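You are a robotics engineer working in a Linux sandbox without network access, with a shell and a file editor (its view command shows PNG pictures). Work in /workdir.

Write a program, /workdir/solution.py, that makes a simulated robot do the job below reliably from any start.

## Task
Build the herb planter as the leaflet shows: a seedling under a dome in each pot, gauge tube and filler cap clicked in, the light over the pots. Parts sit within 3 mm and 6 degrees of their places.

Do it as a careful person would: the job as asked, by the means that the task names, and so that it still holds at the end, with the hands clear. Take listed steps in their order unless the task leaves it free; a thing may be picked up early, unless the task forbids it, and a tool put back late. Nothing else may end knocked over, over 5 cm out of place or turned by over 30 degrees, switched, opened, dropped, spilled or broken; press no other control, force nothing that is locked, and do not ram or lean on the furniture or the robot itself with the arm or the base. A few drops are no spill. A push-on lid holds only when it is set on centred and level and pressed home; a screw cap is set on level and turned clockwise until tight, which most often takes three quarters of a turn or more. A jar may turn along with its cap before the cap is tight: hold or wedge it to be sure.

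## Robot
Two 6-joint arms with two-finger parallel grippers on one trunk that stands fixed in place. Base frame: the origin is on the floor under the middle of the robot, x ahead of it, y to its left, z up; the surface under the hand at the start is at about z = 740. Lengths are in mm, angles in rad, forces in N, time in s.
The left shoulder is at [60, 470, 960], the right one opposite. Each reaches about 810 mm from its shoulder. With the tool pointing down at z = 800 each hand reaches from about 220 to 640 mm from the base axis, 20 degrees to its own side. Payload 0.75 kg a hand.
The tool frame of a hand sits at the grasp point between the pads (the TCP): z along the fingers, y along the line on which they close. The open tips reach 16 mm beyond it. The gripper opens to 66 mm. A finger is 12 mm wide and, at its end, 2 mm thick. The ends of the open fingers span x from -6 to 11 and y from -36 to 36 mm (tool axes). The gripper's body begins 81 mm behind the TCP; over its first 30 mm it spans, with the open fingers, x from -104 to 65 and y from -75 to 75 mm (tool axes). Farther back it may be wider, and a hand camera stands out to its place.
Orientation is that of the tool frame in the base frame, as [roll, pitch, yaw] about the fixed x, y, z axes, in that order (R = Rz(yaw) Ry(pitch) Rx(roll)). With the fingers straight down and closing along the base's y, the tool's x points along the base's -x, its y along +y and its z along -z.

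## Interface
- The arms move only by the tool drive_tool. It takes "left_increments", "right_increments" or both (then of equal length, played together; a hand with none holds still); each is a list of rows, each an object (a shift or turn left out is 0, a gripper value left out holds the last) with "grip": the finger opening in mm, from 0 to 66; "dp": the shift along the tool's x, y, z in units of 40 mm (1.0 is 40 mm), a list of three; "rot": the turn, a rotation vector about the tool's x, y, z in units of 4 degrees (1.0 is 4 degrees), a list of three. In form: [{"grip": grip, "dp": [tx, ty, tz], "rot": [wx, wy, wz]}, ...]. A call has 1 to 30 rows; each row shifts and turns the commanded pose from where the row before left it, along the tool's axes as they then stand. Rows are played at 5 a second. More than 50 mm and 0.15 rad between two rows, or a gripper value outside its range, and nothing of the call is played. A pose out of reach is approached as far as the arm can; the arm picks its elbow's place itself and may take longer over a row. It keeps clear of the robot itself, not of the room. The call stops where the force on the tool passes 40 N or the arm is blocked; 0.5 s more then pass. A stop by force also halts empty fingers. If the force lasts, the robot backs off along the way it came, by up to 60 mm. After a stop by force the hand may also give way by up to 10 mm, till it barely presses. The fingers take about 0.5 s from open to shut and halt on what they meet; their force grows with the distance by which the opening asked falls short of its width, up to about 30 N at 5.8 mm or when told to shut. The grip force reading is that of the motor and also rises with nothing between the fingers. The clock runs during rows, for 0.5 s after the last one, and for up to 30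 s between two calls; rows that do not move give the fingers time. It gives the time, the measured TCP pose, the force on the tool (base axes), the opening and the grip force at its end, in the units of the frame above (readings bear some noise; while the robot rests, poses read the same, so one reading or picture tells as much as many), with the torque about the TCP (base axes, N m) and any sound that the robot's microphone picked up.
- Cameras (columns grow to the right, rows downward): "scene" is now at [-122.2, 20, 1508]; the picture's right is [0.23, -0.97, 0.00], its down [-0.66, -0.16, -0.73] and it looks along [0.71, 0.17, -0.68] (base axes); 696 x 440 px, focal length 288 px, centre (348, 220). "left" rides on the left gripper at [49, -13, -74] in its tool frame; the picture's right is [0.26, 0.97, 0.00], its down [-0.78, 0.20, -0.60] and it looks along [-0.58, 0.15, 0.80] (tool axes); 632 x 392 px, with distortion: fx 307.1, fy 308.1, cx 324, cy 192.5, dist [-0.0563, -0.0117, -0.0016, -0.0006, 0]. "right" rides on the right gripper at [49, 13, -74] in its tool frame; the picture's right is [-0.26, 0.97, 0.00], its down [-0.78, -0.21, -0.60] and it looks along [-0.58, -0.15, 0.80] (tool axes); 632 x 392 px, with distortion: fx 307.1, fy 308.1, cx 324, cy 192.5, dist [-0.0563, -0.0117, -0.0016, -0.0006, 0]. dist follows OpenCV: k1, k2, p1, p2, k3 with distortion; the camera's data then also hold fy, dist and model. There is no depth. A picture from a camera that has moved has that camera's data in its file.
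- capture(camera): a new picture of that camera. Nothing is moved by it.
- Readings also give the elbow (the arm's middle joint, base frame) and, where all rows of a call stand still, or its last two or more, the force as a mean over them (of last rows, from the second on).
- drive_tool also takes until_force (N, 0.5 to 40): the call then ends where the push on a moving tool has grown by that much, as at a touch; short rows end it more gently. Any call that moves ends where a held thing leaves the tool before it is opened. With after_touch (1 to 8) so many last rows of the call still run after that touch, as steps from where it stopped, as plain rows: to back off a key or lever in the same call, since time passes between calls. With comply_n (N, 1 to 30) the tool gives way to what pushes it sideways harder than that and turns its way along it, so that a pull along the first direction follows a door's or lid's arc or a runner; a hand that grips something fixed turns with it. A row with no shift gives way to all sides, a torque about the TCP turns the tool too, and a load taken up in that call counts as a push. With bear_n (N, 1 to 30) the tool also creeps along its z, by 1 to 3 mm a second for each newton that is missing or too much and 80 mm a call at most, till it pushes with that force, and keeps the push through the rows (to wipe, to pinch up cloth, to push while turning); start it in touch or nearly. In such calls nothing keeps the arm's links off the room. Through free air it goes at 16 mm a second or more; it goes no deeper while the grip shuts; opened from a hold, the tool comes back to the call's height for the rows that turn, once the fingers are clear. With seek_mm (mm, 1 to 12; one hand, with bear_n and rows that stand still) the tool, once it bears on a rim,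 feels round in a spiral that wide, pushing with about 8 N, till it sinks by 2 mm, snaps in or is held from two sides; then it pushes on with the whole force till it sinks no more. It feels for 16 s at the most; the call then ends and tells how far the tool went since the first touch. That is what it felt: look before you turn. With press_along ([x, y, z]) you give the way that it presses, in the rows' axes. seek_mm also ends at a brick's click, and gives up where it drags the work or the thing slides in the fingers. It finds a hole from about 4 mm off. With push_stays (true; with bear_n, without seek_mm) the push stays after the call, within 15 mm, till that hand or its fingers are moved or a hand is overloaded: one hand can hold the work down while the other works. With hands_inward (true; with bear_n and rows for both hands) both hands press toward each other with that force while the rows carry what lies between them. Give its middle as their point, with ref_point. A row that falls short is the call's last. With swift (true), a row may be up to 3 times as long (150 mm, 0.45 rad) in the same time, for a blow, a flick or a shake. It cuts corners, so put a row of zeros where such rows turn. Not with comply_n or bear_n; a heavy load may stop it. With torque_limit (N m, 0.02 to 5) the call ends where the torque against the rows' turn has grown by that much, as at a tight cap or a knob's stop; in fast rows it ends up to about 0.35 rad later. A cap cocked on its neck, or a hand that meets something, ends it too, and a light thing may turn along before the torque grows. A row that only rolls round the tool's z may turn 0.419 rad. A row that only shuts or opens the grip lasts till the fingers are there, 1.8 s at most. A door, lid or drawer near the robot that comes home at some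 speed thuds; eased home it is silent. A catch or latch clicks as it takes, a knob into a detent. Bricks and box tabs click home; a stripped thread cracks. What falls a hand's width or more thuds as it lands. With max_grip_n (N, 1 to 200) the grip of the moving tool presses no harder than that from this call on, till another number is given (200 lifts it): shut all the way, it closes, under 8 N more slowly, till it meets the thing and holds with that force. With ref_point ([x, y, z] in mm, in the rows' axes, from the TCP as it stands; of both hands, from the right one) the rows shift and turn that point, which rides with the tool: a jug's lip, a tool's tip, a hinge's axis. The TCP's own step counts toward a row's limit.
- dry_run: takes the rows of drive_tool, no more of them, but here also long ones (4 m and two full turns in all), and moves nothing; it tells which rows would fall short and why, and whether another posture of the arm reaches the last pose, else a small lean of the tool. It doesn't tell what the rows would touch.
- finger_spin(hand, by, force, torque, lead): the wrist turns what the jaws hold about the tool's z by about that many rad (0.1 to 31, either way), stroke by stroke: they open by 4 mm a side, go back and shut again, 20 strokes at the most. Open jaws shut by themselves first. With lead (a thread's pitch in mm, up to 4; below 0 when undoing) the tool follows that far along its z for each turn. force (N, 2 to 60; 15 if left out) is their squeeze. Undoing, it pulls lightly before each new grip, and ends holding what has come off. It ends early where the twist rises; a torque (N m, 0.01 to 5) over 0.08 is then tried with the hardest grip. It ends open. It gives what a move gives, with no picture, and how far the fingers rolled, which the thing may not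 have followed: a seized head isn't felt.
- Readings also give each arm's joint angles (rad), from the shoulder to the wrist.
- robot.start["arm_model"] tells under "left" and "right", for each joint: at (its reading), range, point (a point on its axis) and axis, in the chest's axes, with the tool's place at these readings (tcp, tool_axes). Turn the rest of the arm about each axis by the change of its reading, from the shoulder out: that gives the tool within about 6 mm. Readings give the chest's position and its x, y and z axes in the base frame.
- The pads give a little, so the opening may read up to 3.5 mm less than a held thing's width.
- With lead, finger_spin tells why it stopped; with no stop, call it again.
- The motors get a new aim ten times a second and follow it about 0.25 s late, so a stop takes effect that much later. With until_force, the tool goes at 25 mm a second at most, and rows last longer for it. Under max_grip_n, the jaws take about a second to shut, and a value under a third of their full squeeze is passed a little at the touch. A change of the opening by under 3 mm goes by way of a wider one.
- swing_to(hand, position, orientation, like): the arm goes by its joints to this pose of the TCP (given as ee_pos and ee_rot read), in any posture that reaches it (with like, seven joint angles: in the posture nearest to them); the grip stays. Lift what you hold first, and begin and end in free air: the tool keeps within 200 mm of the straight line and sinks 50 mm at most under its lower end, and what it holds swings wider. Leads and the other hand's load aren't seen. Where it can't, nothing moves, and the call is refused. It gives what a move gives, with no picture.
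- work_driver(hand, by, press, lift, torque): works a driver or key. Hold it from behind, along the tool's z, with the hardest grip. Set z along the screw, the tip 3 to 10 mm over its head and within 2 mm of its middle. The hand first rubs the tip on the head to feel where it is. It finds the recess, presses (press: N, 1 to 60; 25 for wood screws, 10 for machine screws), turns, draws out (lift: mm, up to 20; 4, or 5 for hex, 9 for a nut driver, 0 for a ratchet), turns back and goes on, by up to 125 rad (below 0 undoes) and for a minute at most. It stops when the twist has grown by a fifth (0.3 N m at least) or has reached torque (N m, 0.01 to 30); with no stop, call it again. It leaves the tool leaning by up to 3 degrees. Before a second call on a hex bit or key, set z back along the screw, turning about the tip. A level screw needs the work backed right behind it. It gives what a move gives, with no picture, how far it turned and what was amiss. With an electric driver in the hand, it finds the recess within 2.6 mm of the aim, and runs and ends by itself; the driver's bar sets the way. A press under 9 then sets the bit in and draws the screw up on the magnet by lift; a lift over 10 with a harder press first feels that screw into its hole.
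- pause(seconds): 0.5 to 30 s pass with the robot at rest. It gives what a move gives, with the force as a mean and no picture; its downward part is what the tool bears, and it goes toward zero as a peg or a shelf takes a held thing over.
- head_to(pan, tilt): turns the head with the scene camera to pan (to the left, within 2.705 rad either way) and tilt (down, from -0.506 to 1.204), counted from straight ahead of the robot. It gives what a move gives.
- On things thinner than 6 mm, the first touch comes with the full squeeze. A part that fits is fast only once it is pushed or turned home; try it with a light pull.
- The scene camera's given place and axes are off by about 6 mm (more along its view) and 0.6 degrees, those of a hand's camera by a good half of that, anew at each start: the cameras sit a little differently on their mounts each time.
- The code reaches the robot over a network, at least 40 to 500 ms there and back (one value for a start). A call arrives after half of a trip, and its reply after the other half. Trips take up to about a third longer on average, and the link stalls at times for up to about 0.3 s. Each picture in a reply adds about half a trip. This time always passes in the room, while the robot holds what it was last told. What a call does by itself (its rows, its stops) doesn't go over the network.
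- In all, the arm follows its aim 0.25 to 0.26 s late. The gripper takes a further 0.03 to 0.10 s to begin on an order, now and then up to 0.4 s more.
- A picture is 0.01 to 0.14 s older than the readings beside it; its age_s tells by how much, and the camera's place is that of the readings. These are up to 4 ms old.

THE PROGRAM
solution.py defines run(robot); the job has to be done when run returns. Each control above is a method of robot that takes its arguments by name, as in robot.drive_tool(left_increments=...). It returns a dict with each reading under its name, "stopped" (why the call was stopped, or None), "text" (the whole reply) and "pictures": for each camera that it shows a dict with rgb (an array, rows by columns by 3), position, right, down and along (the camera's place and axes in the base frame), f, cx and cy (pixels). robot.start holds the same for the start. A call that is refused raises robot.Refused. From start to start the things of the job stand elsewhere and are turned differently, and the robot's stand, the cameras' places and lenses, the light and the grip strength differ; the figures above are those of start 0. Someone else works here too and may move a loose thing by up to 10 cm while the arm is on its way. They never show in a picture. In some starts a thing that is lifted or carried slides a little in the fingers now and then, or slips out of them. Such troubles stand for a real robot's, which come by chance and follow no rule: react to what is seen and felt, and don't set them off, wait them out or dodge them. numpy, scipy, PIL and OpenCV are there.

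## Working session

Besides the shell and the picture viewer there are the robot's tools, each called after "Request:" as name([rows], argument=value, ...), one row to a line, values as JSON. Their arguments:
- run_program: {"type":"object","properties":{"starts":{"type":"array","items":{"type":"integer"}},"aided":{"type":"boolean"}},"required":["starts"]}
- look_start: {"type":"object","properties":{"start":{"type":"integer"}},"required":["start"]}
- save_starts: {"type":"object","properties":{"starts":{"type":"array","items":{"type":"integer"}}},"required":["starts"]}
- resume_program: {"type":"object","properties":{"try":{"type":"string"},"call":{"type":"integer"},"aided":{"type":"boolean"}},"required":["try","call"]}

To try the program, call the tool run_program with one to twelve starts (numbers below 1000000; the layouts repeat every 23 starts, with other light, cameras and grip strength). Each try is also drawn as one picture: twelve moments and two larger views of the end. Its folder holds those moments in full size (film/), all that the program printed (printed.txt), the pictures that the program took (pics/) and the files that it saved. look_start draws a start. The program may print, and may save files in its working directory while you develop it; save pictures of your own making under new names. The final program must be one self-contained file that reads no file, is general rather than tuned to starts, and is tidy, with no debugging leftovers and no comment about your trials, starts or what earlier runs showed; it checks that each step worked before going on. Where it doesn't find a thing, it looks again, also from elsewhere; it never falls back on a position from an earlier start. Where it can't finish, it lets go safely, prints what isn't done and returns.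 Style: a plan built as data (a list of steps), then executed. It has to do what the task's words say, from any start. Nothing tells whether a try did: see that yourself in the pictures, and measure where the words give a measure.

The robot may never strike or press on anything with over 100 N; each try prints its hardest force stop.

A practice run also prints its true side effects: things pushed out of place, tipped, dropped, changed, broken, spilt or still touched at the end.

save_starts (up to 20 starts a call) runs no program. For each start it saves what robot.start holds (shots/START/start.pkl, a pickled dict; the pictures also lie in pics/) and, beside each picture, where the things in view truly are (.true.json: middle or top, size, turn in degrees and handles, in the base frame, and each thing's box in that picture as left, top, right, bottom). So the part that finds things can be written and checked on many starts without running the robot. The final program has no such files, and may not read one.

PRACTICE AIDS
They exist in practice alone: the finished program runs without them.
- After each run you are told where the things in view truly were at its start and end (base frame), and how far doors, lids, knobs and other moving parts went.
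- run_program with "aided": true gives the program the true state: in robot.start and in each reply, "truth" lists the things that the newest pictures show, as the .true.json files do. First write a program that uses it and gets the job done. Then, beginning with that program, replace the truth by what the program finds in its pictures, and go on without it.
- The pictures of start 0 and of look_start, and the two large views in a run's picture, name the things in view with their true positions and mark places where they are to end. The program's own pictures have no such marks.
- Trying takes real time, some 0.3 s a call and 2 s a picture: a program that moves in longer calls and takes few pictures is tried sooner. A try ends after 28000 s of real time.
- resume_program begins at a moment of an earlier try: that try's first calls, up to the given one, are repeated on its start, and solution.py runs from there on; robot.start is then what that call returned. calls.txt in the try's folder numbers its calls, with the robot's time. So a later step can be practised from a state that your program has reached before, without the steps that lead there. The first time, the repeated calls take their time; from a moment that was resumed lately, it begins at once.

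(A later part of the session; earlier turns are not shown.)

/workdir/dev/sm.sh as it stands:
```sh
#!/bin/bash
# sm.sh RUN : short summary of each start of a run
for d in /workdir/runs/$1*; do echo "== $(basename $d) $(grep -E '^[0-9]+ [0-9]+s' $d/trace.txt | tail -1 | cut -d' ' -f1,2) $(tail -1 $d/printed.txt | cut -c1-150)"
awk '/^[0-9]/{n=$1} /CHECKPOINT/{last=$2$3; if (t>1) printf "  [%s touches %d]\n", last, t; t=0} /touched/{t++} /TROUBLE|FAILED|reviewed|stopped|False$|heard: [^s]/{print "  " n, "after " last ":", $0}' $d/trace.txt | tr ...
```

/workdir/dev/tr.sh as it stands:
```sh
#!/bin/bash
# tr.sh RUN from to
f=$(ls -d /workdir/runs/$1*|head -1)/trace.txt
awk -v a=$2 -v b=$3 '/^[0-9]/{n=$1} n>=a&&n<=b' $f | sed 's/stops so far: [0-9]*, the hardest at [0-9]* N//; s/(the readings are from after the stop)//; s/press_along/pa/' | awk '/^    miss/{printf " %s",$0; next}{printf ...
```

Request:
run_program(starts=[81,82,83,84,85,86,87,88,89,90,91,97])

```text
start 81: the program ran to its end; ended at 1200 s after 597 calls; force stops 0; side effects: none; picture: runs/035_start81/film.png
truly, at the start (base frame, mm): planter trough middle [457.0, 51.0, 770.0], turned -77.0 degrees; planter deck middle [485.0, 454.0, 763.0], turned 177.0 degrees; seedling pot middle [297.0, -30.0, 766.0], turned 38.0 degrees; basil seedling middle [473.0, -212.0, 780.0], turned -141.0 degrees; seedling dome middle [335.0, -394.0, 765.0], turned 34.0 degrees; seedling pot middle [395.0, -196.0, 770.0], turned -90.0 degrees; basil seedling middle [294.0, -192.0, 780.0], turned -80.0 degrees; seedling dome middle [395.0, -271.0, 765.0], turned -90.0 degrees; seedling pot middle [293.0, -115.0, 766.0], turned 67.0 degrees; basil seedling middle [736.0, -287.0, 776.0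], turned -43.0 degrees; seedling dome middle [421.0, -473.0, 761.0], turned -81.0 degrees; seedling pot middle [316.0, -288.0, 770.0], turned 159.0 degrees; basil seedling middle [705.0, -378.0, 776.0], turned -87.0 degrees; seedling dome middle [550.0, -528.0, 761.0], turned 160.0 degrees; level float middle [515.0, -390.0, 788.0], turned -90.0 degrees; light post middle [603.0, 314.0, 809.0], turned -93.0 degrees
truly, at the end (base frame, mm): planter trough middle [402.0, 13.0, 770.0], turned -60.0 degrees; planter deck middle [402.0, 12.0, 812.0], turned -60.0 degrees; seedling pot middle [330.0, 95.0, 789.0], turned 86.0 degrees; basil seedling middle [330.0, 96.0, 802.0], turned -153.0 degrees; seedling dome middle [436.0, -93.0, 829.0], turned 32.0 degrees; seedling pot middle [401.0, -30.0, 789.0], turned -61.0 degrees; basil seedling middle [366.0, 34.0, 802.0], turned -123.0 degrees; seedling dome middle [365.0, 33.0, 829.0], turned 0.0 degrees; seedling pot middle [365.0, 33.0, 789.0], turned 82.0 degrees; basil seedling middle [435.0, -92.0, 802.0], turned 31.0 degrees; seedling dome middle [401.0, -31.0, 829.0], turned 8.0 degrees; seedling pot middle [436.0, -93.0, 789.0], turned -140.0 degrees; basil seedling middle [401.0, -30.0, 802.0], turned -43.0 degrees; seedling dome middle [330.0, 95.0, 829.0], turned 176.0 degrees; level float middle [490.0, -66.0, 790.0], turned -75.0 degrees; light post middle [436.0, 31.0, 870.0], turned -150.0 degrees
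undone [] cpu 152

start 82: the program ran to its end; ended at 1364 s after 661 calls; force stops 0; side effects: none; picture: runs/035_start82/film.png
truly, at the start (base frame, mm): planter trough middle [501.0, 79.0, 770.0], turned -90.0 degrees; planter deck middle [597.0, 472.0, 765.0], turned 179.0 degrees; seedling pot middle [407.0, -158.0, 770.0], turned -98.0 degrees; basil seedling middle [343.0, -243.0, 780.0], turned -157.0 degrees; seedling dome middle [380.0, -411.0, 761.0], turned -103.0 degrees; seedling pot middle [560.0, -218.0, 770.0], turned -83.0 degrees; basil seedling middle [516.0, -296.0, 780.0], turned 77.0 degrees; seedling dome middle [633.0, -414.0, 761.0], turned -64.0 degrees; seedling pot middle [378.0, 55.0, 766.0], turned -154.0 degrees; basil seedling middle [325.0, -54.0, 776.0], turned 177.0 degrees; seedling dome middle [711.0, -195.0, 761.0], turned -128.0 degrees; seedling pot middle [507.0, -143.0, 770.0], turned -152.0 degrees; basil seedling middle [726.0, -347.0, 776.0], turned 28.0 degrees; seedling dome middle [608.0, 11.0, 761.0], turned -97.0 degrees; level float middle [565.0, -340.0, 788.0], turned -90.0 degrees; light post middle [609.0, 315.0, 809.0], turned -94.0 degrees
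truly, at the end (base frame, mm): planter trough middle [336.0, 50.0, 770.0], turned -91.0 degrees; planter deck middle [335.0, 51.0, 812.0], turned -91.0 degrees; seedling pot middle [313.0, 16.0, 789.0], turned -83.0 degrees; basil seedling middle [313.0, 16.0, 802.0], turned -122.0 degrees; seedling dome middle [314.0, 88.0, 829.0], turned 14.0 degrees; seedling pot middle [313.0, 88.0, 789.0], turned -39.0 degrees; basil seedling middle [316.0, 160.0, 802.0], turned 83.0 degrees; seedling dome middle [316.0, 160.0, 829.0], turned -28.0 degrees; seedling pot middle [315.0, 160.0, 789.0], turned -153.0 degrees; basil seedling middle [314.0, 89.0, 802.0], turned -139.0 degrees; seedling dome middle [313.0, 16.0, 829.0], turned -121.0 degrees; seedling pot middle [311.0, -57.0, 789.0], turned -108.0 degrees; basil seedling middle [310.0, -57.0, 802.0], turned 26.0 degrees; seedling dome middle [311.0, -57.0, 829.0], turned -147.0 degrees; level float middle [371.0, -62.0, 790.0], turned -61.0 degrees; light post middle [374.0, 51.0, 870.0], turned 179.0 degrees
undone [] cpu 175

start 83: the program ran to its end; ended at 1423 s after 667 calls; force stops 0; side effects: none; picture: runs/035_start83/film.png
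truly, at the start (base frame, mm): planter trough middle [429.0, 99.0, 770.0], turned -3.0 degrees; planter deck middle [455.0, 574.0, 763.0], turned -169.0 degrees; seedling pot middle [382.0, -167.0, 770.0], turned -175.0 degrees; basil seedling middle [450.0, -426.0, 776.0], turned 12.0 degrees; seedling dome middle [345.0, -234.0, 765.0], turned -91.0 degrees; seedling pot middle [456.0, -106.0, 770.0], turned 15.0 degrees; basil seedling middle [270.0, -14.0, 776.0], turned -160.0 degrees; seedling dome middle [606.0, -358.0, 761.0], turned -9.0 degrees; seedling pot middle [706.0, -317.0, 766.0], turned -114.0 degrees; basil seedling middle [556.0, -163.0, 780.0], turned 88.0 degrees; seedling dome middle [381.0, -85.0, 765.0], turned -116.0 degrees; seedling pot middle [555.0, -96.0, 770.0], turned -90.0 degrees; basil seedling middle [471.0, -18.0, 776.0], turned 159.0 degrees; seedling dome middle [678.0, -187.0, 761.0], turned -17.0 degrees; level float middle [515.0, -290.0, 788.0], turned -90.0 degrees; light post middle [603.0, 467.0, 809.0], turned -79.0 degrees
truly, at the end (base frame, mm): planter trough middle [387.0, 28.0, 770.0], turned 1.0 degrees; planter deck middle [387.0, 29.0, 812.0], turned 1.0 degrees; seedling pot middle [351.0, 6.0, 789.0], turned -158.0 degrees; basil seedling middle [281.0, 6.0, 802.0], turned 57.0 degrees; seedling dome middle [351.0, 7.0, 829.0], turned -136.0 degrees; seedling pot middle [422.0, 7.0, 789.0], turned 26.0 degrees; basil seedling middle [351.0, 6.0, 802.0], turned -156.0 degrees; seedling dome middle [495.0, 8.0, 829.0], turned -6.0 degrees; seedling pot middle [280.0, 5.0, 789.0], turned -43.0 degrees; basil seedling middle [495.0, 8.0, 802.0], turned 124.0 degrees; seedling dome middle [423.0, 7.0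, 829.0], turned -140.0 degrees; seedling pot middle [495.0, 8.0, 789.0], turned -100.0 degrees; basil seedling middle [422.0, 8.0, 802.0], turned 173.0 degrees; seedling dome middle [280.0, 5.0, 829.0], turned -16.0 degrees; level float middle [499.0, 68.0, 790.0], turned -120.0 degrees; light post middle [386.0, 67.0, 870.0], turned -179.0 degrees
undone [] cpu 156

start 84: the program ran to its end; ended at 1672 s after 808 calls; force stops 0; side effects: none; picture: runs/035_start84/film.png
truly, at the start (base frame, mm): planter trough middle [510.0, 140.0, 770.0], turned 7.0 degrees; planter deck middle [539.0, 532.0, 765.0], turned -20.0 degrees; seedling pot middle [340.0, -101.0, 770.0], turned 169.0 degrees; basil seedling middle [713.0, -302.0, 776.0], turned 117.0 degrees; seedling dome middle [412.0, -167.0, 765.0], turned -101.0 degrees; seedling pot middle [747.0, -191.0, 766.0], turned -122.0 degrees; basil seedling middle [315.0, 21.0, 776.0], turned 77.0 degrees; seedling dome middle [309.0, 85.0, 761.0], turned 129.0 degrees; seedling pot middle [465.0, -381.0, 766.0], turned -170.0 degrees; basil seedling middle [399.0, 1.0, 776.0], turned 135.0 degrees; seedling dome middle [591.0, -2.0, 761.0], turned 132.0 degrees; seedling pot middle [482.0, 4.0, 766.0], turned -35.0 degrees; basil seedling middle [429.0, -300.0, 780.0], turned 124.0 degrees; seedling dome middle [592.0, -205.0, 765.0], turned -2.0 degrees; level float middle [565.0, -290.0, 788.0], turned -90.0 degrees; light post middle [608.0, 341.0, 809.0], turned -91.0 degrees
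truly, at the end (base frame, mm): planter trough middle [432.0, 151.0, 770.0], turned 31.0 degrees; planter deck middle [431.0, 151.0, 812.0], turned 31.0 degrees; seedling pot middle [474.0, 150.0, 789.0], turned -146.0 degrees; basil seedling middle [412.0, 114.0, 802.0], turned -179.0 degrees; seedling dome middle [350.0, 78.0, 829.0], turned -118.0 degrees; seedling pot middle [350.0, 77.0, 789.0], turned -35.0 degrees; seedling dome middle [536.0, 188.0, 829.0], turned 30.0 degrees; seedling pot middle [412.0, 113.0, 789.0], turned -166.0 degrees; basil seedling middle [474.0, 149.0, 802.0], turned 136.0 degrees; seedling dome middle [473.0, 150.0, 829.0], turned 174.0 degrees; seedling pot middle [536.0, 187.0, 789.0], turned -34.0 degrees; basil seedling middle [351.0, 79.0, 802.0], turned 111.0 degrees; seedling dome middle [411.0, 114.0, 829.0], turned -57.0 degrees; level float middle [508.0, 241.0, 790.0], turned -76.0 degrees; light post middle [411.0, 184.0, 870.0], turned -149.0 degrees; grow light middle [429.0, 155.0, 925.0], turned 31.0 degrees
Trying again, since something is in the way of the right hand.
undone [] cpu 191

start 85: the program ran to its end; ended at 1548 s after 720 calls; force stops 0; side effects: none; picture: runs/035_start85/film.png
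truly, at the start (base frame, mm): planter trough middle [381.0, 143.0, 770.0], turned 106.0 degrees; planter deck middle [485.0, 593.0, 765.0], turned 21.0 degrees; seedling pot middle [363.0, -372.0, 766.0], turned 92.0 degrees; basil seedling middle [247.0, -176.0, 776.0], turned 85.0 degrees; seedling dome middle [470.0, -405.0, 761.0], turned 84.0 degrees; seedling pot middle [467.0, -215.0, 770.0], turned -88.0 degrees; basil seedling middle [696.0, -128.0, 776.0], turned 106.0 degrees; seedling dome middle [340.0, -170.0, 765.0], turned 62.0 degrees; seedling pot middle [549.0, 149.0, 766.0], turned -67.0 degrees; basil seedling middle [292.0, -286.0, 780.0], turned 33.0 degrees; seedling dome middle [566.0, 73.0, 761.0], turned -89.0 degrees; seedling pot middle [564.0, -101.0, 770.0], turned -70.0 degrees; basil seedling middle [587.0, -413.0, 776.0], turned 83.0 degrees; seedling dome middle [687.0, -243.0, 761.0], turned -126.0 degrees; level float middle [515.0, -290.0, 788.0], turned -90.0 degrees; light post middle [565.0, 379.0, 809.0], turned -91.0 degrees
truly, at the end (base frame, mm): planter trough middle [300.0, 108.0, 770.0], turned 89.0 degrees; planter deck middle [300.0, 109.0, 812.0], turned 89.0 degrees; seedling pot middle [318.0, 0.0, 789.0], turned -178.0 degrees; basil seedling middle [247.0, -176.0, 776.0], turned 85.0 degrees; seedling dome middle [320.0, 72.0, 829.0], turned 82.0 degrees; seedling pot middle [320.0, 72.0, 789.0], turned -46.0 degrees; basil seedling middle [320.0, 73.0, 802.0], turned -166.0 degrees; seedling dome middle [318.0, 0.0, 829.0], turned 120.0 degrees; seedling pot middle [325.0, 217.0, 789.0], turned -68.0 degrees; basil seedling middle [323.0, 145.0, 802.0], turned 3.0 degrees; seedling dome middle [325.0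, 217.0, 829.0], turned -60.0 degrees; seedling pot middle [323.0, 145.0, 789.0], turned -12.0 degrees; basil seedling middle [326.0, 216.0, 802.0], turned 165.0 degrees; seedling dome middle [322.0, 145.0, 829.0], turned -65.0 degrees; level float middle [264.0, 222.0, 790.0], turned -60.0 degrees; light post middle [261.0, 110.0, 870.0], turned 179.0 degrees
Trying again, since the pot has moved.
Trying again, since the seedling is not where it was.
Trying again, since the seedling is not where it was.
Trying again, since the seedling is not where it was.
undone [] cpu 243

start 86: the program ran to its end; ended at 1111 s after 529 calls; force stops 0; side effects: none; picture: runs/035_start86/film.png
truly, at the start (base frame, mm): planter trough middle [465.0, 43.0, 770.0], turned -94.0 degrees; planter deck middle [414.0, 432.0, 763.0], turned 180.0 degrees; seedling pot middle [304.0, -72.0, 766.0], turned -119.0 degrees; basil seedling middle [288.0, -361.0, 780.0], turned 56.0 degrees; seedling dome middle [394.0, -527.0, 761.0], turned 103.0 degrees; seedling pot middle [285.0, 66.0, 766.0], turned 50.0 degrees; basil seedling middle [478.0, -204.0, 780.0], turned -83.0 degrees; seedling dome middle [452.0, -378.0, 765.0], turned 122.0 degrees; seedling pot middle [586.0, 27.0, 766.0], turned -91.0 degrees; basil seedling middle [396.0, -208.0, 780.0], turned -5.0 degrees; seedling dome middle [551.0, -322.0, 765.0], turned -173.0 degrees; seedling pot middle [694.0, -295.0, 766.0], turned 110.0 degrees; basil seedling middle [316.0, -225.0, 780.0], turned 173.0 degrees; seedling dome middle [571.0, -191.0, 765.0], turned 143.0 degrees; level float middle [515.0, -390.0, 788.0], turned -90.0 degrees; light post middle [538.0, 298.0, 809.0], turned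 -90.0 degrees
truly, at the end (base frame, mm): planter trough middle [382.0, 2.0, 770.0], turned -43.0 degrees; planter deck middle [381.0, 2.0, 812.0], turned -43.0 degrees; seedling pot middle [287.0, 59.0, 789.0], turned -101.0 degrees; basil seedling middle [288.0, -361.0, 780.0], turned 56.0 degrees; seedling dome middle [394.0, -527.0, 761.0], turned 103.0 degrees; seedling pot middle [233.0, 104.0, 766.0], turned 7.0 degrees; basil seedling middle [364.0, -353.0, 780.0], turned -103.0 degrees; seedling dome middle [452.0, -378.0, 765.0], turned 122.0 degrees; seedling pot middle [392.0, -39.0, 789.0], turned -137.0 degrees; basil seedling middle [382.0, -264.0, 780.0], turned -11.0 degrees; seedling dome middle [551.0, -322.0, 765.0], turned -173.0 degrees; seedling pot middle [339.0, 10.0, 789.0], turned 139.0 degrees; basil seedling middle [308.0, -217.0, 780.0], turned 172.0 degrees; seedling dome middle [571.0, -191.0, 765.0], turned 143.0 degrees; light post middle [538.0, 298.0, 809.0], turned -90.0 degrees; grow light middle [371.0, 298.0, 757.0], turned 0.0 degrees
Trying again, since the pot has moved.
Trying again, since the pot is not where it was.
Trying again, since the pot is not where it was.
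FAILED pot 4
undone ['pot 4', 'seedling 1', 'seedling 2', 'seedling 3', 'seedling 4', 'dome 1', 'dome 2', 'dome 3', 'dome 4', 'post', 'lamp'] cpu 174

start 87: the program ran to its end; ended at 1482 s after 645 calls; force stops 0; side effects: none; picture: runs/035_start87/film.png
truly, at the start (base frame, mm): planter trough middle [565.0, 18.0, 770.0], turned -84.0 degrees; planter deck middle [511.0, 454.0, 765.0], turned 19.0 degrees; seedling pot middle [305.0, -99.0, 766.0], turned -11.0 degrees; basil seedling middle [778.0, -324.0, 776.0], turned 154.0 degrees; seedling dome middle [369.0, -522.0, 761.0], turned 79.0 degrees; seedling pot middle [372.0, -187.0, 770.0], turned 82.0 degrees; basil seedling middle [552.0, -329.0, 780.0], turned -85.0 degrees; seedling dome middle [639.0, -500.0, 761.0], turned 62.0 degrees; seedling pot middle [441.0, -520.0, 766.0], turned -178.0 degrees; basil seedling middle [374.0, -104.0, 776.0], turned -71.0 degrees; seedling dome middle [744.0, -251.0, 761.0], turned 43.0 degrees; seedling pot middle [380.0, 28.0, 766.0], turned 97.0 degrees; basil seedling middle [459.0, -364.0, 780.0], turned 86.0 degrees; seedling dome middle [378.0, -282.0, 765.0], turned -35.0 degrees; level float middle [565.0, -390.0, 788.0], turned -90.0 degrees; light post middle [591.0, 279.0, 809.0], turned -88.0 degrees
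truly, at the end (base frame, mm): planter trough middle [384.0, 21.0, 770.0], turned -74.0 degrees; planter deck middle [383.0, 21.0, 812.0], turned -74.0 degrees; seedling pot middle [352.0, 50.0, 789.0], turned 15.0 degrees; basil seedling middle [393.0, -88.0, 802.0], turned 139.0 degrees; seedling dome middle [371.0, -20.0, 829.0], turned 110.0 degrees; seedling pot middle [371.0, -20.0, 789.0], turned 65.0 degrees; basil seedling middle [332.0, 120.0, 802.0], turned -76.0 degrees; seedling dome middle [332.0, 119.0, 829.0], turned 107.0 degrees; seedling pot middle [392.0, -88.0, 789.0], turned -146.0 degrees; basil seedling middle [353.0, 51.0, 802.0], turned -40.0 degrees; seedling dome middle [392.0, -88.0, 829.0], turned 115.0 degrees; seedling pot middle [332.0, 119.0, 789.0], turned 36.0 degrees; basil seedling middle [372.0, -19.0, 802.0], turned 118.0 degrees; seedling dome middle [352.0, 50.0, 829.0], turned 56.0 degrees; level float middle [451.0, -77.0, 790.0], turned -44.0 degrees; light post middle [420.0, 32.0, 870.0], turned -164.0 degrees
undone [] cpu 179

start 88: the program ran to its end; ended at 2780 s after 1133 calls; force stops 0; side effects: none; picture: runs/035_start88/film.png
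truly, at the start (base frame, mm): planter trough middle [473.0, 176.0, 770.0], turned 179.0 degrees; planter deck middle [493.0, 460.0, 763.0], turned 177.0 degrees; seedling pot middle [334.0, -80.0, 766.0], turned 15.0 degrees; basil seedling middle [545.0, -44.0, 776.0], turned -71.0 degrees; seedling dome middle [394.0, -408.0, 761.0], turned 44.0 degrees; seedling pot middle [461.0, -194.0, 770.0], turned 131.0 degrees; basil seedling middle [586.0, -219.0, 780.0], turned -17.0 degrees; seedling dome middle [522.0, 55.0, 761.0], turned -155.0 degrees; seedling pot middle [514.0, -284.0, 770.0], turned -39.0 degrees; basil seedling middle [585.0, 60.0, 776.0], turned -173.0 degrees; seedling dome middle [468.0, -353.0, 765.0], turned -170.0 degrees; seedling pot middle [742.0, -271.0, 766.0], turned 67.0 degrees; basil seedling middle [623.0, -70.0, 776.0], turned 173.0 degrees; seedling dome middle [477.0, -30.0, 761.0], turned -32.0 degrees; level float middle [559.0, -351.0, 788.0], turned -91.0 degrees; light post middle [612.0, 321.0, 809.0], turned -93.0 degrees
truly, at the end (base frame, mm): planter trough middle [343.0, 57.0, 770.0], turned -89.0 degrees; planter deck middle [347.0, 53.0, 806.0], turned -89.0 degrees; seedling pot middle [363.0, -242.0, 770.0], turned 1.0 degrees; basil seedling middle [545.0, -44.0, 776.0], turned -71.0 degrees; seedling dome middle [394.0, -408.0, 761.0], turned 44.0 degrees; seedling pot middle [461.0, -194.0, 770.0], turned 131.0 degrees; basil seedling middle [586.0, -219.0, 780.0], turned -17.0 degrees; seedling dome middle [516.0, 597.0, 761.0], turned -175.0 degrees; seedling pot middle [514.0, -284.0, 770.0], turned -39.0 degrees; basil seedling middle [585.0, 60.0, 776.0], turned -173.0 degrees; seedling dome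 middle [468.0, -353.0, 765.0], turned -170.0 degrees; seedling pot middle [742.0, -271.0, 766.0], turned 67.0 degrees; basil seedling middle [623.0, -70.0, 776.0], turned 173.0 degrees; seedling dome middle [477.0, -30.0, 761.0], turned -32.0 degrees; level float middle [440.0, -271.0, 788.0], turned -161.0 degrees; light post middle [612.0, 321.0, 809.0], turned -93.0 degrees
Trying again, since something is in the way of the left hand.
Trying again, since the float does not go into its seat.
Trying again, since the float does not go into its seat.
Trying again, since the float does not go into its seat.
Trying again, since the float does not go into its seat.
Trying again, since the float does not go into its seat.
Trying again, since the deck is not where it was.
Trying again, since the deck is not where it was.
Trying again, since the deck is not where it was.
Trying again, since the float does not go into its seat.
Trying again, since the deck is not where it was.
Trying again, since the deck is not where it was.
Trying again, since the deck is not where it was.
FAILED float
undone ['float', 'filler cap', 'gauge tube', 'pot 1', 'pot 2', 'pot 3', 'pot 4', 'seedling 1', 'seedling 2', 'seedling 3', 'seedling 4', 'dome 1', 'dome 2', 'dome 3', 'dome 4', 'post', 'lamp'] cpu 467

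start 89: the program ran to its end; ended at 1331 s after 624 calls; force stops 0; side effects: none; picture: runs/035_start89/film.png
truly, at the start (base frame, mm): planter trough middle [439.0, 109.0, 770.0], turned -34.0 degrees; planter deck middle [400.0, 529.0, 765.0], turned -172.0 degrees; seedling pot middle [286.0, -220.0, 770.0], turned 167.0 degrees; basil seedling middle [491.0, -224.0, 780.0], turned -55.0 degrees; seedling dome middle [418.0, -263.0, 765.0], turned 35.0 degrees; seedling pot middle [389.0, -85.0, 770.0], turned -91.0 degrees; basil seedling middle [656.0, -288.0, 776.0], turned 9.0 degrees; seedling dome middle [313.0, -417.0, 761.0], turned 76.0 degrees; seedling pot middle [310.0, -85.0, 770.0], turned 151.0 degrees; basil seedling middle [513.0, -355.0, 776.0], turned 50.0 degrees; seedling dome middle [433.0, -399.0, 761.0], turned -157.0 degrees; seedling pot middle [519.0, -108.0, 770.0], turned 167.0 degrees; basil seedling middle [611.0, -353.0, 776.0], turned -52.0 degrees; seedling dome middle [372.0, -167.0, 765.0], turned -92.0 degrees; level float middle [504.0, -282.0, 788.0], turned -91.0 degrees; light post middle [562.0, 368.0, 809.0], turned -82.0 degrees
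truly, at the end (base frame, mm): planter trough middle [389.0, 38.0, 770.0], turned 0.0 degrees; planter deck middle [389.0, 38.0, 812.0], turned 0.0 degrees; seedling pot middle [280.0, 15.0, 789.0], turned -135.0 degrees; basil seedling middle [354.0, 17.0, 802.0], turned -9.0 degrees; seedling dome middle [425.0, 17.0, 829.0], turned 5.0 degrees; seedling pot middle [353.0, 17.0, 789.0], turned -67.0 degrees; basil seedling middle [497.0, 18.0, 802.0], turned 7.0 degrees; seedling dome middle [280.0, 16.0, 829.0], turned 150.0 degrees; seedling pot middle [497.0, 17.0, 789.0], turned 135.0 degrees; basil seedling middle [280.0, 15.0, 802.0], turned 142.0 degrees; seedling dome middle [352.0, 17.0, 829.0], turned -156.0 degrees; seedling pot middle [425.0, 16.0, 789.0], turned -153.0 degrees; basil seedling middle [425.0, 17.0, 802.0], turned 1.0 degrees; seedling dome middle [497.0, 17.0, 829.0], turned -157.0 degrees; level float middle [501.0, 75.0, 790.0], turned -119.0 degrees; light post middle [389.0, 76.0, 870.0], turned -180.0 degrees
Trying again, since the pot has moved.
undone [] cpu 155

start 90: the program ran to its end; ended at 1301 s after 613 calls; force stops 0; side effects: none; picture: runs/035_start90/film.png
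truly, at the start (base frame, mm): planter trough middle [440.0, 26.0, 770.0], turned -89.0 degrees; planter deck middle [421.0, 392.0, 763.0], turned 178.0 degrees; seedling pot middle [299.0, 32.0, 766.0], turned 52.0 degrees; basil seedling middle [624.0, -447.0, 776.0], turned 137.0 degrees; seedling dome middle [295.0, -215.0, 765.0], turned 59.0 degrees; seedling pot middle [288.0, 133.0, 766.0], turned 96.0 degrees; basil seedling middle [312.0, -323.0, 780.0], turned 92.0 degrees; seedling dome middle [311.0, -388.0, 765.0], turned 14.0 degrees; seedling pot middle [572.0, -5.0, 766.0], turned 85.0 degrees; basil seedling middle [557.0, -529.0, 776.0], turned 173.0 degrees; seedling dome middle [298.0, -44.0, 761.0], turned -89.0 degrees; seedling pot middle [485.0, -263.0, 770.0], turned -159.0 degrees; basil seedling middle [396.0, -451.0, 776.0], turned 96.0 degrees; seedling dome middle [661.0, -306.0, 761.0], turned -141.0 degrees; level float middle [515.0, -390.0, 788.0], turned -90.0 degrees; light post middle [541.0, 255.0, 809.0], turned -92.0 degrees
truly, at the end (base frame, mm): planter trough middle [378.0, 19.0, 770.0], turned -58.0 degrees; planter deck middle [378.0, 19.0, 812.0], turned -57.0 degrees; seedling pot middle [340.0, 38.0, 789.0], turned 40.0 degrees; basil seedling middle [302.0, 99.0, 802.0], turned -174.0 degrees; seedling dome middle [340.0, 38.0, 829.0], turned 0.0 degrees; seedling pot middle [379.0, -24.0, 789.0], turned 44.0 degrees; basil seedling middle [417.0, -84.0, 802.0], turned 91.0 degrees; seedling dome middle [379.0, -24.0, 829.0], turned 13.0 degrees; seedling pot middle [301.0, 98.0, 789.0], turned 116.0 degrees; basil seedling middle [339.0, 37.0, 802.0], turned -130.0 degrees; seedling dome middle [301.0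, 99.0, 829.0], turned -177.0 degrees; seedling pot middle [417.0, -85.0, 789.0], turned -125.0 degrees; basil seedling middle [378.0, -24.0, 802.0], turned 116.0 degrees; seedling dome middle [418.0, -84.0, 829.0], turned -125.0 degrees; level float middle [470.0, -56.0, 790.0], turned -42.0 degrees; light post middle [411.0, 40.0, 870.0], turned -147.0 degrees
undone [] cpu 164

start 91: the program ran to its end; ended at 1796 s after 758 calls; force stops 0; side effects: none; picture: runs/035_start91/film.png
truly, at the start (base frame, mm): planter trough middle [492.0, 20.0, 770.0], turned -86.0 degrees; planter deck middle [574.0, 438.0, 765.0], turned -166.0 degrees; seedling pot middle [591.0, -323.0, 770.0], turned -1.0 degrees; basil seedling middle [618.0, -399.0, 780.0], turned 55.0 degrees; seedling dome middle [291.0, -414.0, 761.0], turned -171.0 degrees; seedling pot middle [344.0, -47.0, 766.0], turned -149.0 degrees; basil seedling middle [635.0, -92.0, 776.0], turned -174.0 degrees; seedling dome middle [465.0, -351.0, 765.0], turned 111.0 degrees; seedling pot middle [703.0, -265.0, 766.0], turned -69.0 degrees; basil seedling middle [377.0, -318.0, 780.0], turned 30.0 degrees; seedling dome middle [421.0, -544.0, 761.0], turned 32.0 degrees; seedling pot middle [366.0, -126.0, 766.0], turned 0.0 degrees; basil seedling middle [453.0, -272.0, 780.0], turned -123.0 degrees; seedling dome middle [643.0, -502.0, 761.0], turned 62.0 degrees; level float middle [565.0, -440.0, 788.0], turned -90.0 degrees; light post middle [609.0, 275.0, 809.0], turned -85.0 degrees
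truly, at the end (base frame, mm): planter trough middle [364.0, -37.0, 770.0], turned -77.0 degrees; planter deck middle [364.0, -38.0, 812.0], turned -77.0 degrees; seedling pot middle [317.0, 63.0, 789.0], turned 58.0 degrees; basil seedling middle [317.0, 62.0, 802.0], turned 117.0 degrees; seedling dome middle [366.0, -148.0, 829.0], turned -161.0 degrees; seedling pot middle [333.0, -8.0, 789.0], turned -152.0 degrees; basil seedling middle [366.0, -148.0, 802.0], turned 146.0 degrees; seedling dome middle [333.0, -8.0, 829.0], turned 156.0 degrees; seedling pot middle [366.0, -148.0, 789.0], turned -85.0 degrees; basil seedling middle [334.0, -7.0, 802.0], turned 55.0 degrees; seedling dome middle [350.0, -79.0, 829.0], turned 57.0 degrees; seedling pot middle [350.0, -78.0, 789.0], turned 3.0 degrees; basil seedling middle [351.0, -78.0, 802.0], turned -97.0 degrees; seedling dome middle [317.0, 63.0, 829.0], turned 135.0 degrees; light post middle [401.0, -29.0, 870.0], turned -167.0 degrees; grow light middle [368.0, -37.0, 925.0], turned -77.0 degrees
Trying again, since the dome has moved.
undone [] cpu 162

start 97: the program ran to its end; ended at 1357 s after 660 calls; force stops 0; side effects: none; picture: runs/035_start97/film.png
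truly, at the start (base frame, mm): planter trough middle [414.0, 31.0, 770.0], turned -88.0 degrees; planter deck middle [510.0, 461.0, 765.0], turned 153.0 degrees; seedling pot middle [315.0, -196.0, 770.0], turned -90.0 degrees; basil seedling middle [271.0, 5.0, 776.0], turned -160.0 degrees; seedling dome middle [329.0, -346.0, 765.0], turned 44.0 degrees; seedling pot middle [459.0, -482.0, 766.0], turned -140.0 degrees; basil seedling middle [424.0, -348.0, 780.0], turned -177.0 degrees; seedling dome middle [522.0, -190.0, 765.0], turned 103.0 degrees; seedling pot middle [648.0, -383.0, 766.0], turned -142.0 degrees; basil seedling middle [317.0, -448.0, 776.0], turned -173.0 degrees; seedling dome middle [555.0, -261.0, 765.0], turned -98.0 degrees; seedling pot middle [550.0, 54.0, 766.0], turned -154.0 degrees; basil seedling middle [388.0, -230.0, 780.0], turned 102.0 degrees; seedling dome middle [552.0, -48.0, 761.0], turned 67.0 degrees; level float middle [515.0, -390.0, 788.0], turned -90.0 degrees; light post middle [547.0, 279.0, 809.0], turned -90.0 degrees
truly, at the end (base frame, mm): planter trough middle [391.0, 14.0, 770.0], turned -61.0 degrees; planter deck middle [390.0, 14.0, 812.0], turned -61.0 degrees; seedling pot middle [389.0, -28.0, 789.0], turned -106.0 degrees; basil seedling middle [317.0, 98.0, 802.0], turned -134.0 degrees; seedling dome middle [424.0, -92.0, 829.0], turned 42.0 degrees; seedling pot middle [353.0, 34.0, 789.0], turned -55.0 degrees; basil seedling middle [390.0, -27.0, 802.0], turned -141.0 degrees; seedling dome middle [353.0, 35.0, 829.0], turned 123.0 degrees; seedling pot middle [317.0, 97.0, 789.0], turned -78.0 degrees; basil seedling middle [423.0, -92.0, 802.0], turned -148.0 degrees; seedling dome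 middle [389.0, -28.0, 829.0], turned -70.0 degrees; seedling pot middle [424.0, -92.0, 789.0], turned -138.0 degrees; basil seedling middle [354.0, 35.0, 802.0], turned 155.0 degrees; seedling dome middle [317.0, 98.0, 829.0], turned -120.0 degrees; level float middle [478.0, -66.0, 790.0], turned -45.0 degrees; light post middle [424.0, 33.0, 870.0], turned -151.0 degrees
undone [] cpu 173
```

```bash
cd /workdir/dev; ./sm.sh 035 170 | head -150
```

```text
== 035_start81 597 1200s undone [] cpu 152
== 035_start82 661 1364s undone [] cpu 175
== 035_start83 667 1423s undone [] cpu 156
 [float164 touches 2]
 [gaugetube touches 2]
 [dome4 touches 2]
== 035_start84 808 1672s undone [] cpu 191
 645 after dome3: TROUBLE something is in the way of the right hand
 [dome2 touches 4]
 [dome1 touches 2]
 795 after post768: verdict lamp rating 1.07 False
== 035_start85 720 1548s undone [] cpu 243
 142 after deck84: verdict float rating 0.83 False
 [float148 touches 2]
 228 after fillercap: verdict gauge tube rating 1.25 False
 241 after fillercap: 241 528s l 9 [263.4 215.1 909.5] F [ 0.2 -0.4 -4.5] gap 2.6 0.0 heard: pop
 244 after fillercap: verdict gauge tube rating 1.23 False
 314 after pot3: TROUBLE the pot has moved
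 375 after pot1: TROUBLE the seedling is not where it was
 385 after pot1: verdict seedling 1 rating 0.58 False
 385 after pot1: verdict seedling 2 rating 0.49 False
 385 after pot1: verdict seedling 3 rating 0.55 False
 385 after pot1: reviewed; lost [] missing [] not upright []
 391 after pot1: TROUBLE the seedling is not where it was
 401 after pot1: verdict seedling 1 rating 0.62 False
 401 after pot1: verdict seedling 2 rating 0.72 False
 401 after pot1: reviewed; lost [] missing [] not upright []
 478 after seedling3: TROUBLE the seedling is not where it was
 486 after seedling3: verdict seedling 1 rating 0.46 False
 486 after seedling3: verdict seedling 2 rating 0.37 False
 486 after seedling3: reviewed; lost ['seedling'] missing ['seedling'] not upright []
 492 after seedling3: reviewed; lost [] missing [] not upright []
 [dome4 touches 2]
 680 after dome1: verdict post rating 1.02 False
== 035_start86 529 1111s undone ['pot 4', 'seedling 1', 'seedling 2', 'seedling 3', 'seedling 4', 'dome 1', 'dome 2', 'dome 3', 'dome 4', 'post', 'lamp'] cpu 174
 47 after survey42: TROUBLE the pot has moved
 214 after pot1: TROUBLE the pot is not where it was
 222 after pot1: verdict pot 2 rating 0.45 False
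 222 after pot1: verdict pot 3 rating 0.70 False
 222 after pot1: verdict pot 4 rating 0.57 False
 222 after pot1: reviewed; lost ['pot'] missing ['pot'] not upright []
 228 after pot1: verdict pot 2 rating 0.62 False
 228 after pot1: verdict pot 3 rating 0.62 False
 228 after pot1: verdict pot 4 rating 0.54 False
 228 after pot1: reviewed; lost [] missing [] not upright [('pot', [310.0, -143.0, 760.0], 78)]
 286 after pot3: TROUBLE the pot is not where it was
 294 after pot3: verdict pot 4 rating 0.60 False
 294 after pot3: reviewed; lost ['pot'] missing ['pot'] not upright []
 300 after pot3: verdict pot 4 rating 0.51 False
 300 after pot3: reviewed; lost ['pot'] missing ['pot'] not upright []
 306 after pot3: verdict pot 4 rating 0.54 False
 306 after pot3: reviewed; lost [] missing [] not upright [('pot', [393.0, -136.0, 759.0], 78)]
 526 after pot3: FAILED pot 4
== 035_start87 645 1482s undone [] cpu 179
 167 after deck139: verdict float rating 0.78 False
== 035_start88 1133 2780s undone ['float', 'filler cap', 'gauge tube', 'pot 1', 'pot 2', 'pot 3', 'pot 4', 'seedling 1', 'seedling 2', 'seedling 3', 'seedling 4', 'dome 1', 'do
 139 after survey42: TROUBLE something is in the way of the left hand
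 149 after survey42: reviewed; lost [] missing [] not upright [('gauge tube', [558.0, -427.0, 749.0], 94)]
 278 after deck173: TROUBLE the float does not go into its seat
 384 after deck173: TROUBLE the float does not go into its seat
 490 after deck173: TROUBLE the float does not go into its seat
 596 after deck173: TROUBLE the float does not go into its seat
 702 after deck173: TROUBLE the float does not go into its seat
 726 after deck173: TROUBLE the deck is not where it was
 745 after deck173: reviewed; lost ['deck'] missing [] not upright [('gauge tube', [555.0, -427.0, 748.0], 94)]
 751 after deck173: reviewed; lost ['deck'] missing [] not upright [('gauge tube', [557.0, -427.0, 749.0], 94)]
 757 after deck173: reviewed; lost ['deck'] missing [] not upright [('gauge tube', [556.0, -428.0, 749.0], 94)]
 764 after deck173: reviewed; lost [] missing [] not upright [('gauge tube', [558.0, -428.0, 749.0], 94)]
 776 after deck173: TROUBLE the deck is not where it was
 795 after deck173: reviewed; lost ['deck'] missing [] not upright [('gauge tube', [558.0, -428.0, 749.0], 94)]
 801 after deck173: reviewed; lost ['deck'] missing [] not upright [('gauge tube', [557.0, -427.0, 749.0], 94)]
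 807 after deck173: reviewed; lost ['deck'] missing [] not upright [('gauge tube', [556.0, -427.0, 750.0], 93)]
 814 after deck173: reviewed; lost [] missing [] not upright [('gauge tube', [558.0, -427.0, 750.0], 94)]
 826 after deck173: TROUBLE the deck is not where it was
 845 after deck173: reviewed; lost ['deck', 'gauge tube'] missing ['gauge tube'] not upright []
 851 after deck173: verdict gauge tube rating 0.43 False
 851 after deck173: reviewed; lost ['deck', 'gauge tube'] missing ['gauge tube'] not upright []
 857 after deck173: reviewed; lost ['deck', 'gauge tube'] missing ['gauge tube'] not upright []
 864 after deck173: verdict gauge tube rating 0.35 False
 864 after deck173: reviewed; lost [] missing [] not upright [('gauge tube', [391.0, -271.0, 755.0], 94)]
 956 after deck173: TROUBLE the float does not go into its seat
 984 after deck173: TROUBLE the deck is not where it was
 1003 after deck173: reviewed; lost ['deck'] missing [] not upright []
 1009 after deck173: reviewed; lost ['deck'] missing [] not upright []
 1015 after deck173: reviewed; lost ['deck'] missing [] not upright []
 1022 after deck173: reviewed; lost ['deck'] missing [] not upright []
 1029 after deck173: reviewed; lost [] missing [] not upright []
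 1042 after deck173: TROUBLE the deck is not where it was
 1061 after deck173: reviewed; lost ['deck'] missing [] not upright []
 1067 after deck173: reviewed; lost ['deck'] missing [] not upright []
 1074 after deck173: reviewed; lost ['deck'] missing [] not upright []
 1081 after deck173: reviewed; lost ['deck'] missing [] not upright [('gauge tube', [397.0, 85.0, 824.0], 95)]
 1087 after deck173: reviewed; lost ['deck'] missing [] not upright [('gauge tube', [397.0, 85.0, 824.0], 95)]
 1094 after deck173: reviewed; lost ['deck'] missing [] not upright [('gauge tube', [397.0, 85.0, 824.0], 95)]
 1101 after deck173: reviewed; lost ['deck'] missing [] not upright [('gauge tube', [397.0, 85.0, 824.0], 95)]
 1108 after deck173: reviewed; lost [] missing [] not upright [('gauge tube', [398.0, 84.0, 823.0], 94)]
 1120 after deck173: TROUBLE the deck is not where it was
 1120 after deck173: FAILED float
 [withdraw1133 touches 42]
== 035_start89 624 1331s undone [] cpu 155
 [float129 touches 2]
 203 after gaugetube: TROUBLE the pot has moved
 420 after seedling2: verdict seedling 1 rating 0.97 False
== 035_start90 613 1301s undone [] cpu 164
== 035_start91 758 1796s undone [] cpu 162
 447 after seedling4: TROUBLE the dome has moved
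 [dome2 touches 2]
 [dome3 touches 5]
 [dome4 touches 6]
== 035_start97 660 1357s undone [] cpu 173
 148 after deck115: verdict float rating 0.76 False
 521 after dome1: verdict dome 2 rating 0.79 False
```

```bash
cd /workdir/dev; ./tr.sh 035_start88 42 176 200 | grep -vE "capture|lowered" | cut -c1-200 | awk '/route|TROUBLE|review|refit|load|touched|pressed|rested|verdict|fit_seated|CHECK/{print; next} {split($0,a," "); if (a[1]>=128) print}'
```

```text
 CHECKPOINT survey 42
 route 0.0 filler cap False right tilt 0 q [1.04, 0.93, 1.09, -0.0, 1.12, -0.42] [0.79, 0.64, 1.65, 0.0, 0.85, -0.25]
 refit filler cap step [0. 0. 0.] [0.6 1.1 0. ] doubt [0.1 0.1 0. ] [0.2 0.3 0.6] rating 1.06 seen 62 vs truth 
 refit filler cap step [0. 0. 0.] [-0.2 -0.4 0. ] doubt [0.1 0.1 0. ] [0.1 0.1 0.3] rating 1.06 seen 78 vs truth 
 load filler cap step [-0.4 -0.2 -0. ] [-0.4 -0.1 0.5] doubt [0.8 0.6 1. ] [0.1 0.2 0.3] rating 1.05 seen 53 vs truth 
 route 2.3 dome False left tilt 16 q [0.81, 1.09, 0.76, -0.25, 1.14, 1.04] [-0.35, 0.58, 1.79, 0.3, 0.56, -0.85]
 refit dome step [0. 0. 0.] [-1.1 0.2 0. ] doubt [0.1 0.1 0. ] [0.4 0.1 0.5] rating 0.90 seen 132 vs truth 
 refit dome step [ 0. 0. -0.] [ 0.2 -0.2 0. ] doubt [0.1 0.1 0. ] [0.2 0.1 0.3] rating 0.85 seen 150 vs truth 
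 load dome step [ 1.2 0.6 -0.2] [-1.3 -0. 0.5] doubt [0.4 0.3 1. ] [0.1 0.1 0.3] rating 0.74 seen 127 vs truth 
 route 0.2 trough False left tilt 0 q [0.51, 0.64, 1.55, 0.0, 0.95, 0.5] [0.79, 0.59, 1.63, -0.0, 0.91, 1.58]
 refit trough step [ 0. 0. -0.1] [4.3 0.7 0. ] doubt [0.1 0.1 0.1] [0.9 0.2 0.3] rating 0.84 seen 141 vs truth 
 refit trough step [ 0. 0. -0.] [-0.2 -0.2 0. ] doubt [0.1 0.1 0.1] [1.8 0.2 0.3] rating 0.85 seen 101 vs truth 
 refit trough step [0. 0. 0.1] [-2.8 -2.8 0. ] doubt [0.1 0.1 0.1] [0.2 0.2 0.5] rating 1.07 seen 228 vs truth 
 route 0.0 pot False right tilt 0 q [0.97, 0.65, 1.51, -0.0, 0.99, 0.46] [0.65, 0.39, 1.97, 0.0, 0.78, 0.39]
 refit pot step [ 0. 0. -0.] [-0.2 0.1 0. ] doubt [0.1 0.1 0. ] [0.2 0.2 0.4] rating 1.24 seen 232 vs truth 
 refit pot step [ 0. 0. -0.] [0.3 0.1 0. ] doubt [0.1 0.1 0. ] [0.2 0.2 0.3] rating 0.66 seen 244 vs truth 
 load pot step [0.3 0.2 0. ] [ 0.3 0.2 -0.4] doubt [0.5 0.3 1. ] [0.1 0.1 0.3] rating 0.82 seen 226 vs truth 
 route 0.2 trough False left tilt 0 q [0.82, 0.59, 1.63, -0.0, 0.91, -1.52] [1.1, 0.64, 1.55, -0.0, 0.96, -0.47]
128 298s l 27 [381.5 149.7 857.9] F [ 0.9 -0.6 1.5] gap 18.6 0.1 
 refit trough step [ 0. 0. -0.3] [-2.4 -3.4 0. ] doubt [0.1 0.1 0.1] [0.6 0.8 0.4] rating 0.88 seen 169 vs truth 
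130 300s l 6 [367.9 130.7 829.7] F [-1.3 1.8 3. ] gap 18.6 0.0 
131 302s l 7 [372.6 129.4 828.5] F [-0.4 0.7 1.2] gap 18.6 0.2 miss [ 2.8 0.5 -0.4] [ 0.1 -0.3 0.3]
 refit trough step [0. 0. 0.2] [-0.7 -0.5 0. ] doubt [0.1 0.1 0.1] [0.6 0.7 0.3] rating 0.76 seen 151 vs truth 
133 304s l 6 [368. 128.1 822.8] F [ 1. -1.1 2.3] gap 18.6 0.1 miss [-0.9 -0.2 0.9] [-0.1 -0.2 -0.1]
134 306s l 6 [367.8 127.4 807. ] F [-2. 1.2 2. ] gap 18.6 0.0 
135 308s l 6 [369. 128.4 793.2] F [0.3 0.1 3.3] gap 18.6 0.1 
136 309s l 3 [369. 128.5 793.1] F [-0.5 0.7 6. ] gap 2.8 32.3 
137 314s l 20 [320.8 97.1 793. ] F [-2.2 5. -0.2] gap 2.8 32.6 
138 318s l 20 [275.6 52.4 793.6] F [-1.1 3.6 -0.2] gap 2.8 33.6 
139 320s l 7 [279.3 43.2 799.8] F [-2.6 7.9 11.5] gap 2.8 32.4 
 TROUBLE something is in the way of the left hand
140 321s l 3 [279.3 43.2 799.8] F [-2.9 9.3 11.3] gap 2.8 32.9 
141 323s l 3 [278.2 41.7 795.6] F [ 0.4 -0.4 2. ] gap 18.6 0.1 
142 325s l 11 [277.5 41.8 830. ] F [-0.2 -1.2 -3.9] gap 18.6 0.0 
143 326s l 0 {'position': [277.5, 41.8, 845.0], 'orientation': [-3.12, 0.02, 1.63]} [274.6 46.7 830.8] F [-0.2 -0.9 -2.8] gap 18.6 0.0 
144 329s l 12 [380.8 105.2 949.7] F [ 5.1 -5. 1.3] gap 66.0 0.0 
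146 333s l 16 [289.3 96.9 951.1] F [ 3.4 -3.4 0.7] gap 66.0 0.0 
148 337s l 13 [272.4 27.6 957.4] F [ 1.2 -0.5 2.5] gap 66.0 0.0 
 refit trough step [ 0. 0. -0.2] [-5.5 11.5 0. ] doubt [0.1 0.1 0.1] [0.2 0.3 0.3] rating 0.68 seen 741 vs truth 
 refit trough step [0. 0. 0.6] [-2.1 0.9 0. ] doubt [0.1 0.1 0.1] [0.2 0.3 0.3] rating 0.68 seen 742 vs truth 
 refit trough step [0. 0. 0.5] [-3.2 -3. 0. ] doubt [0.1 0.1 0.1] [0.2 0.4 0.3] rating 0.60 seen 825 vs truth 
 refit trough step [0. 0. 0.] [0. 0. 0.] doubt [0.1 0.1 0.1] [0.2 0.4 0.3] rating 0.51 seen 767 vs truth 
 refit trough step [0. 0. 0.] [0. 0. 0.] doubt [0.1 0.1 0.1] [0.3 0.3 0.3] rating 0.45 seen 681 vs truth 
 reviewed; lost [] missing [] not upright [('gauge tube', [558.0, -427.0, 749.0], 94)]
 CHECKPOINT site_trough 149
 route 0.6 deck True left tilt 0 q [0.11, 0.56, 1.76, 0.0, 0.82, 0.06] [0.91, 0.69, 1.28, -0.0, 1.17, 2.49]
150 350s l 16 [474.4 416.8 845.1] F [ 1. -0.6 2.6] gap 66.0 0.0 
 refit deck step [0. 0. 0.] [-0.7 0.1 0. ] doubt [0.1 0.1 0.1] [0.2 0.1 0.3] rating 0.90 seen 429 vs truth 
152 353s l 6 [487.2 419.7 808.9] F [-4.4 0.5 1.9] gap 40.0 0.0 
153 355s l 7 [497. 422.4 812.5] F [1.6 0.8 2.5] gap 40.0 0.1 miss [4.5 2.2 2.7] [-0.1 -0.7 -0.2]
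 refit deck step [0. 0. 0.1] [ 0.1 -0.1 0. ] doubt [0.1 0.1 0.1] [0.2 0.1 0.2] rating 0.81 seen 373 vs truth 
155 357s l 6 [492.5 419.9 803. ] F [1.4 0. 2.1] gap 40.0 0.1 miss [-0.2 -0.2 0.3] [0.1 0.1 0.1]
156 359s l 5 [492.4 420. 791.4] F [1.2 0.2 2.4] gap 40.0 0.0 
157 360s l 5 [492.6 419.1 779.9] F [0.6 0. 2.7] gap 40.0 0.1 
158 362s l 3 [492.5 419.3 779.5] F [ 1. -0.5 6.5] gap 25.4 32.9 
159 364s l 9 [489. 419.3 799.3] F [ 0.6 0.1 -6.2] gap 25.4 32.6 
160 370s l 26 [204.9 143.4 942.3] F [ 0.7 -0.3 1.4] gap 25.4 33.4 
 load deck step [ 0.5 0.3 -0.1] [-0.3 0.3 -0.6] doubt [0.2 0.1 0.1] [0.1 0.1 0.2] rating 0.95 seen 305 vs truth 
 refit trough step [0. 0. 0.1] [ 0.4 -4.7 0. ] doubt [0.1 0.1 0.3] [0.6 0.4 0.7] rating 0.87 seen 105 vs truth 
162 374s l 13 [375.4 55.7 857.7] F [ 0.1 -0.2 0.9] gap 25.4 32.7 
163 376s l 7 [377.7 57.8 853. ] F [ 0.5 0.8 -0.5] gap 25.4 33.0 miss [ 0.6 2.9 -3.8] [0.2 0. 0.2]
 load deck step [ 0.5 0.4 -0.1] [-0.3 0.2 -0.5] doubt [0.2 0.1 0.1] [0.1 0.1 0.2] rating 0.90 seen 306 vs truth 
 refit trough step [0. 0. 0.] [0. 0. 0.] doubt [0.1 0.1 0.3] [0.6 0.9 0.6] rating 0.31 seen 21 vs truth 
165 379s l 6 [377.8 54.4 853. ] F [-0.2 -0.8 0.1] gap 25.4 32.9 miss [ 1.1 -0.8 4.3] [-0.3 -0.5 0.1]
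166 380s l 6 [376.9 54.8 849. ] F [-0.3 0.4 0.7] gap 25.4 33.1 miss [-0.3 0.1 0.3] [ 0.1 0.1 -0.2]
167 384s l 14 {'bear_n': 3.0, 'pa': [-0.03, -0.02, 1.0]} [377.2 54.7 834.6] F [-0.8 2.2 4. ] gap 25.4 32.7 
 touched [-0. -0.3 -1.2]
168 385s l 4 [376.3 55.4 834.7] F [ 0.2 0.3 -0.5] gap 25.4 33.0 
 rested [-1.1 0.4 -0.9]
169 386s l 3 [376. 55.3 834.6] F [ 1.2 -1.9 0.1] gap 41.4 0.0 
170 389s l 9 [376.6 53.9 864. ] F [ 1.8 -1.3 -3.9] gap 41.4 0.0 
171 390s l 0 {'position': [376.6, 53.9, 879.0], 'orientation': [3.11, -0.01, -1.53]} [374. 56.8 868.6] F [-3.1 4.1 -1.4] gap 41.4 0.1 
172 393s l 16 [ 277.7 19.7 1023.9] F [ 5.1 -11.7 2.3] gap 41.4 0.0 
 refit trough step [0. 0. 0.6] [0. 0.5 0. ] doubt [0.1 0.1 0.2] [0.3 1.1 0.9] rating 0.79 seen 73 vs truth 
 fit_seated deck step [-0.2 3.5 -0.3] [-1.3 1.8 -3.3] doubt [0.3 0.6 0.2] [0.3 0.2 0.6] rating 0.96 seen 363 vs truth 
 fit_seated deck step [-0.3 3.9 -0.2] [-1.4 1.8 -3.5] doubt [0.4 0.9 0.2] [0.4 0.2 0.6] rating 0.94 seen 350 vs truth 
 verdict deck rating 0.96 True
 CHECKPOINT deck 173
 route 0.0 float True right tilt 0 q [0.24, 0.69, 1.29, -0.0, 1.16, 0.24] [0.92, 0.72, 1.2, -0.0, 1.22, 0.63]
174 400s l 21 [ 178.8 557.5 1021.4] F [3.7 2.6 1.3] gap 41.4 0.1 
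175 404s r 17 [ 537.9 -345.7 903.7] F [-0.6 0.2 2.3] gap 57.2 0.0 
 refit float step [ 0. 0. -0.] [-0.5 0.3 0. ] doubt [0.1 0.1 0. ] [0.4 0.2 0.9] rating 1.07 seen 49 vs truth 
```

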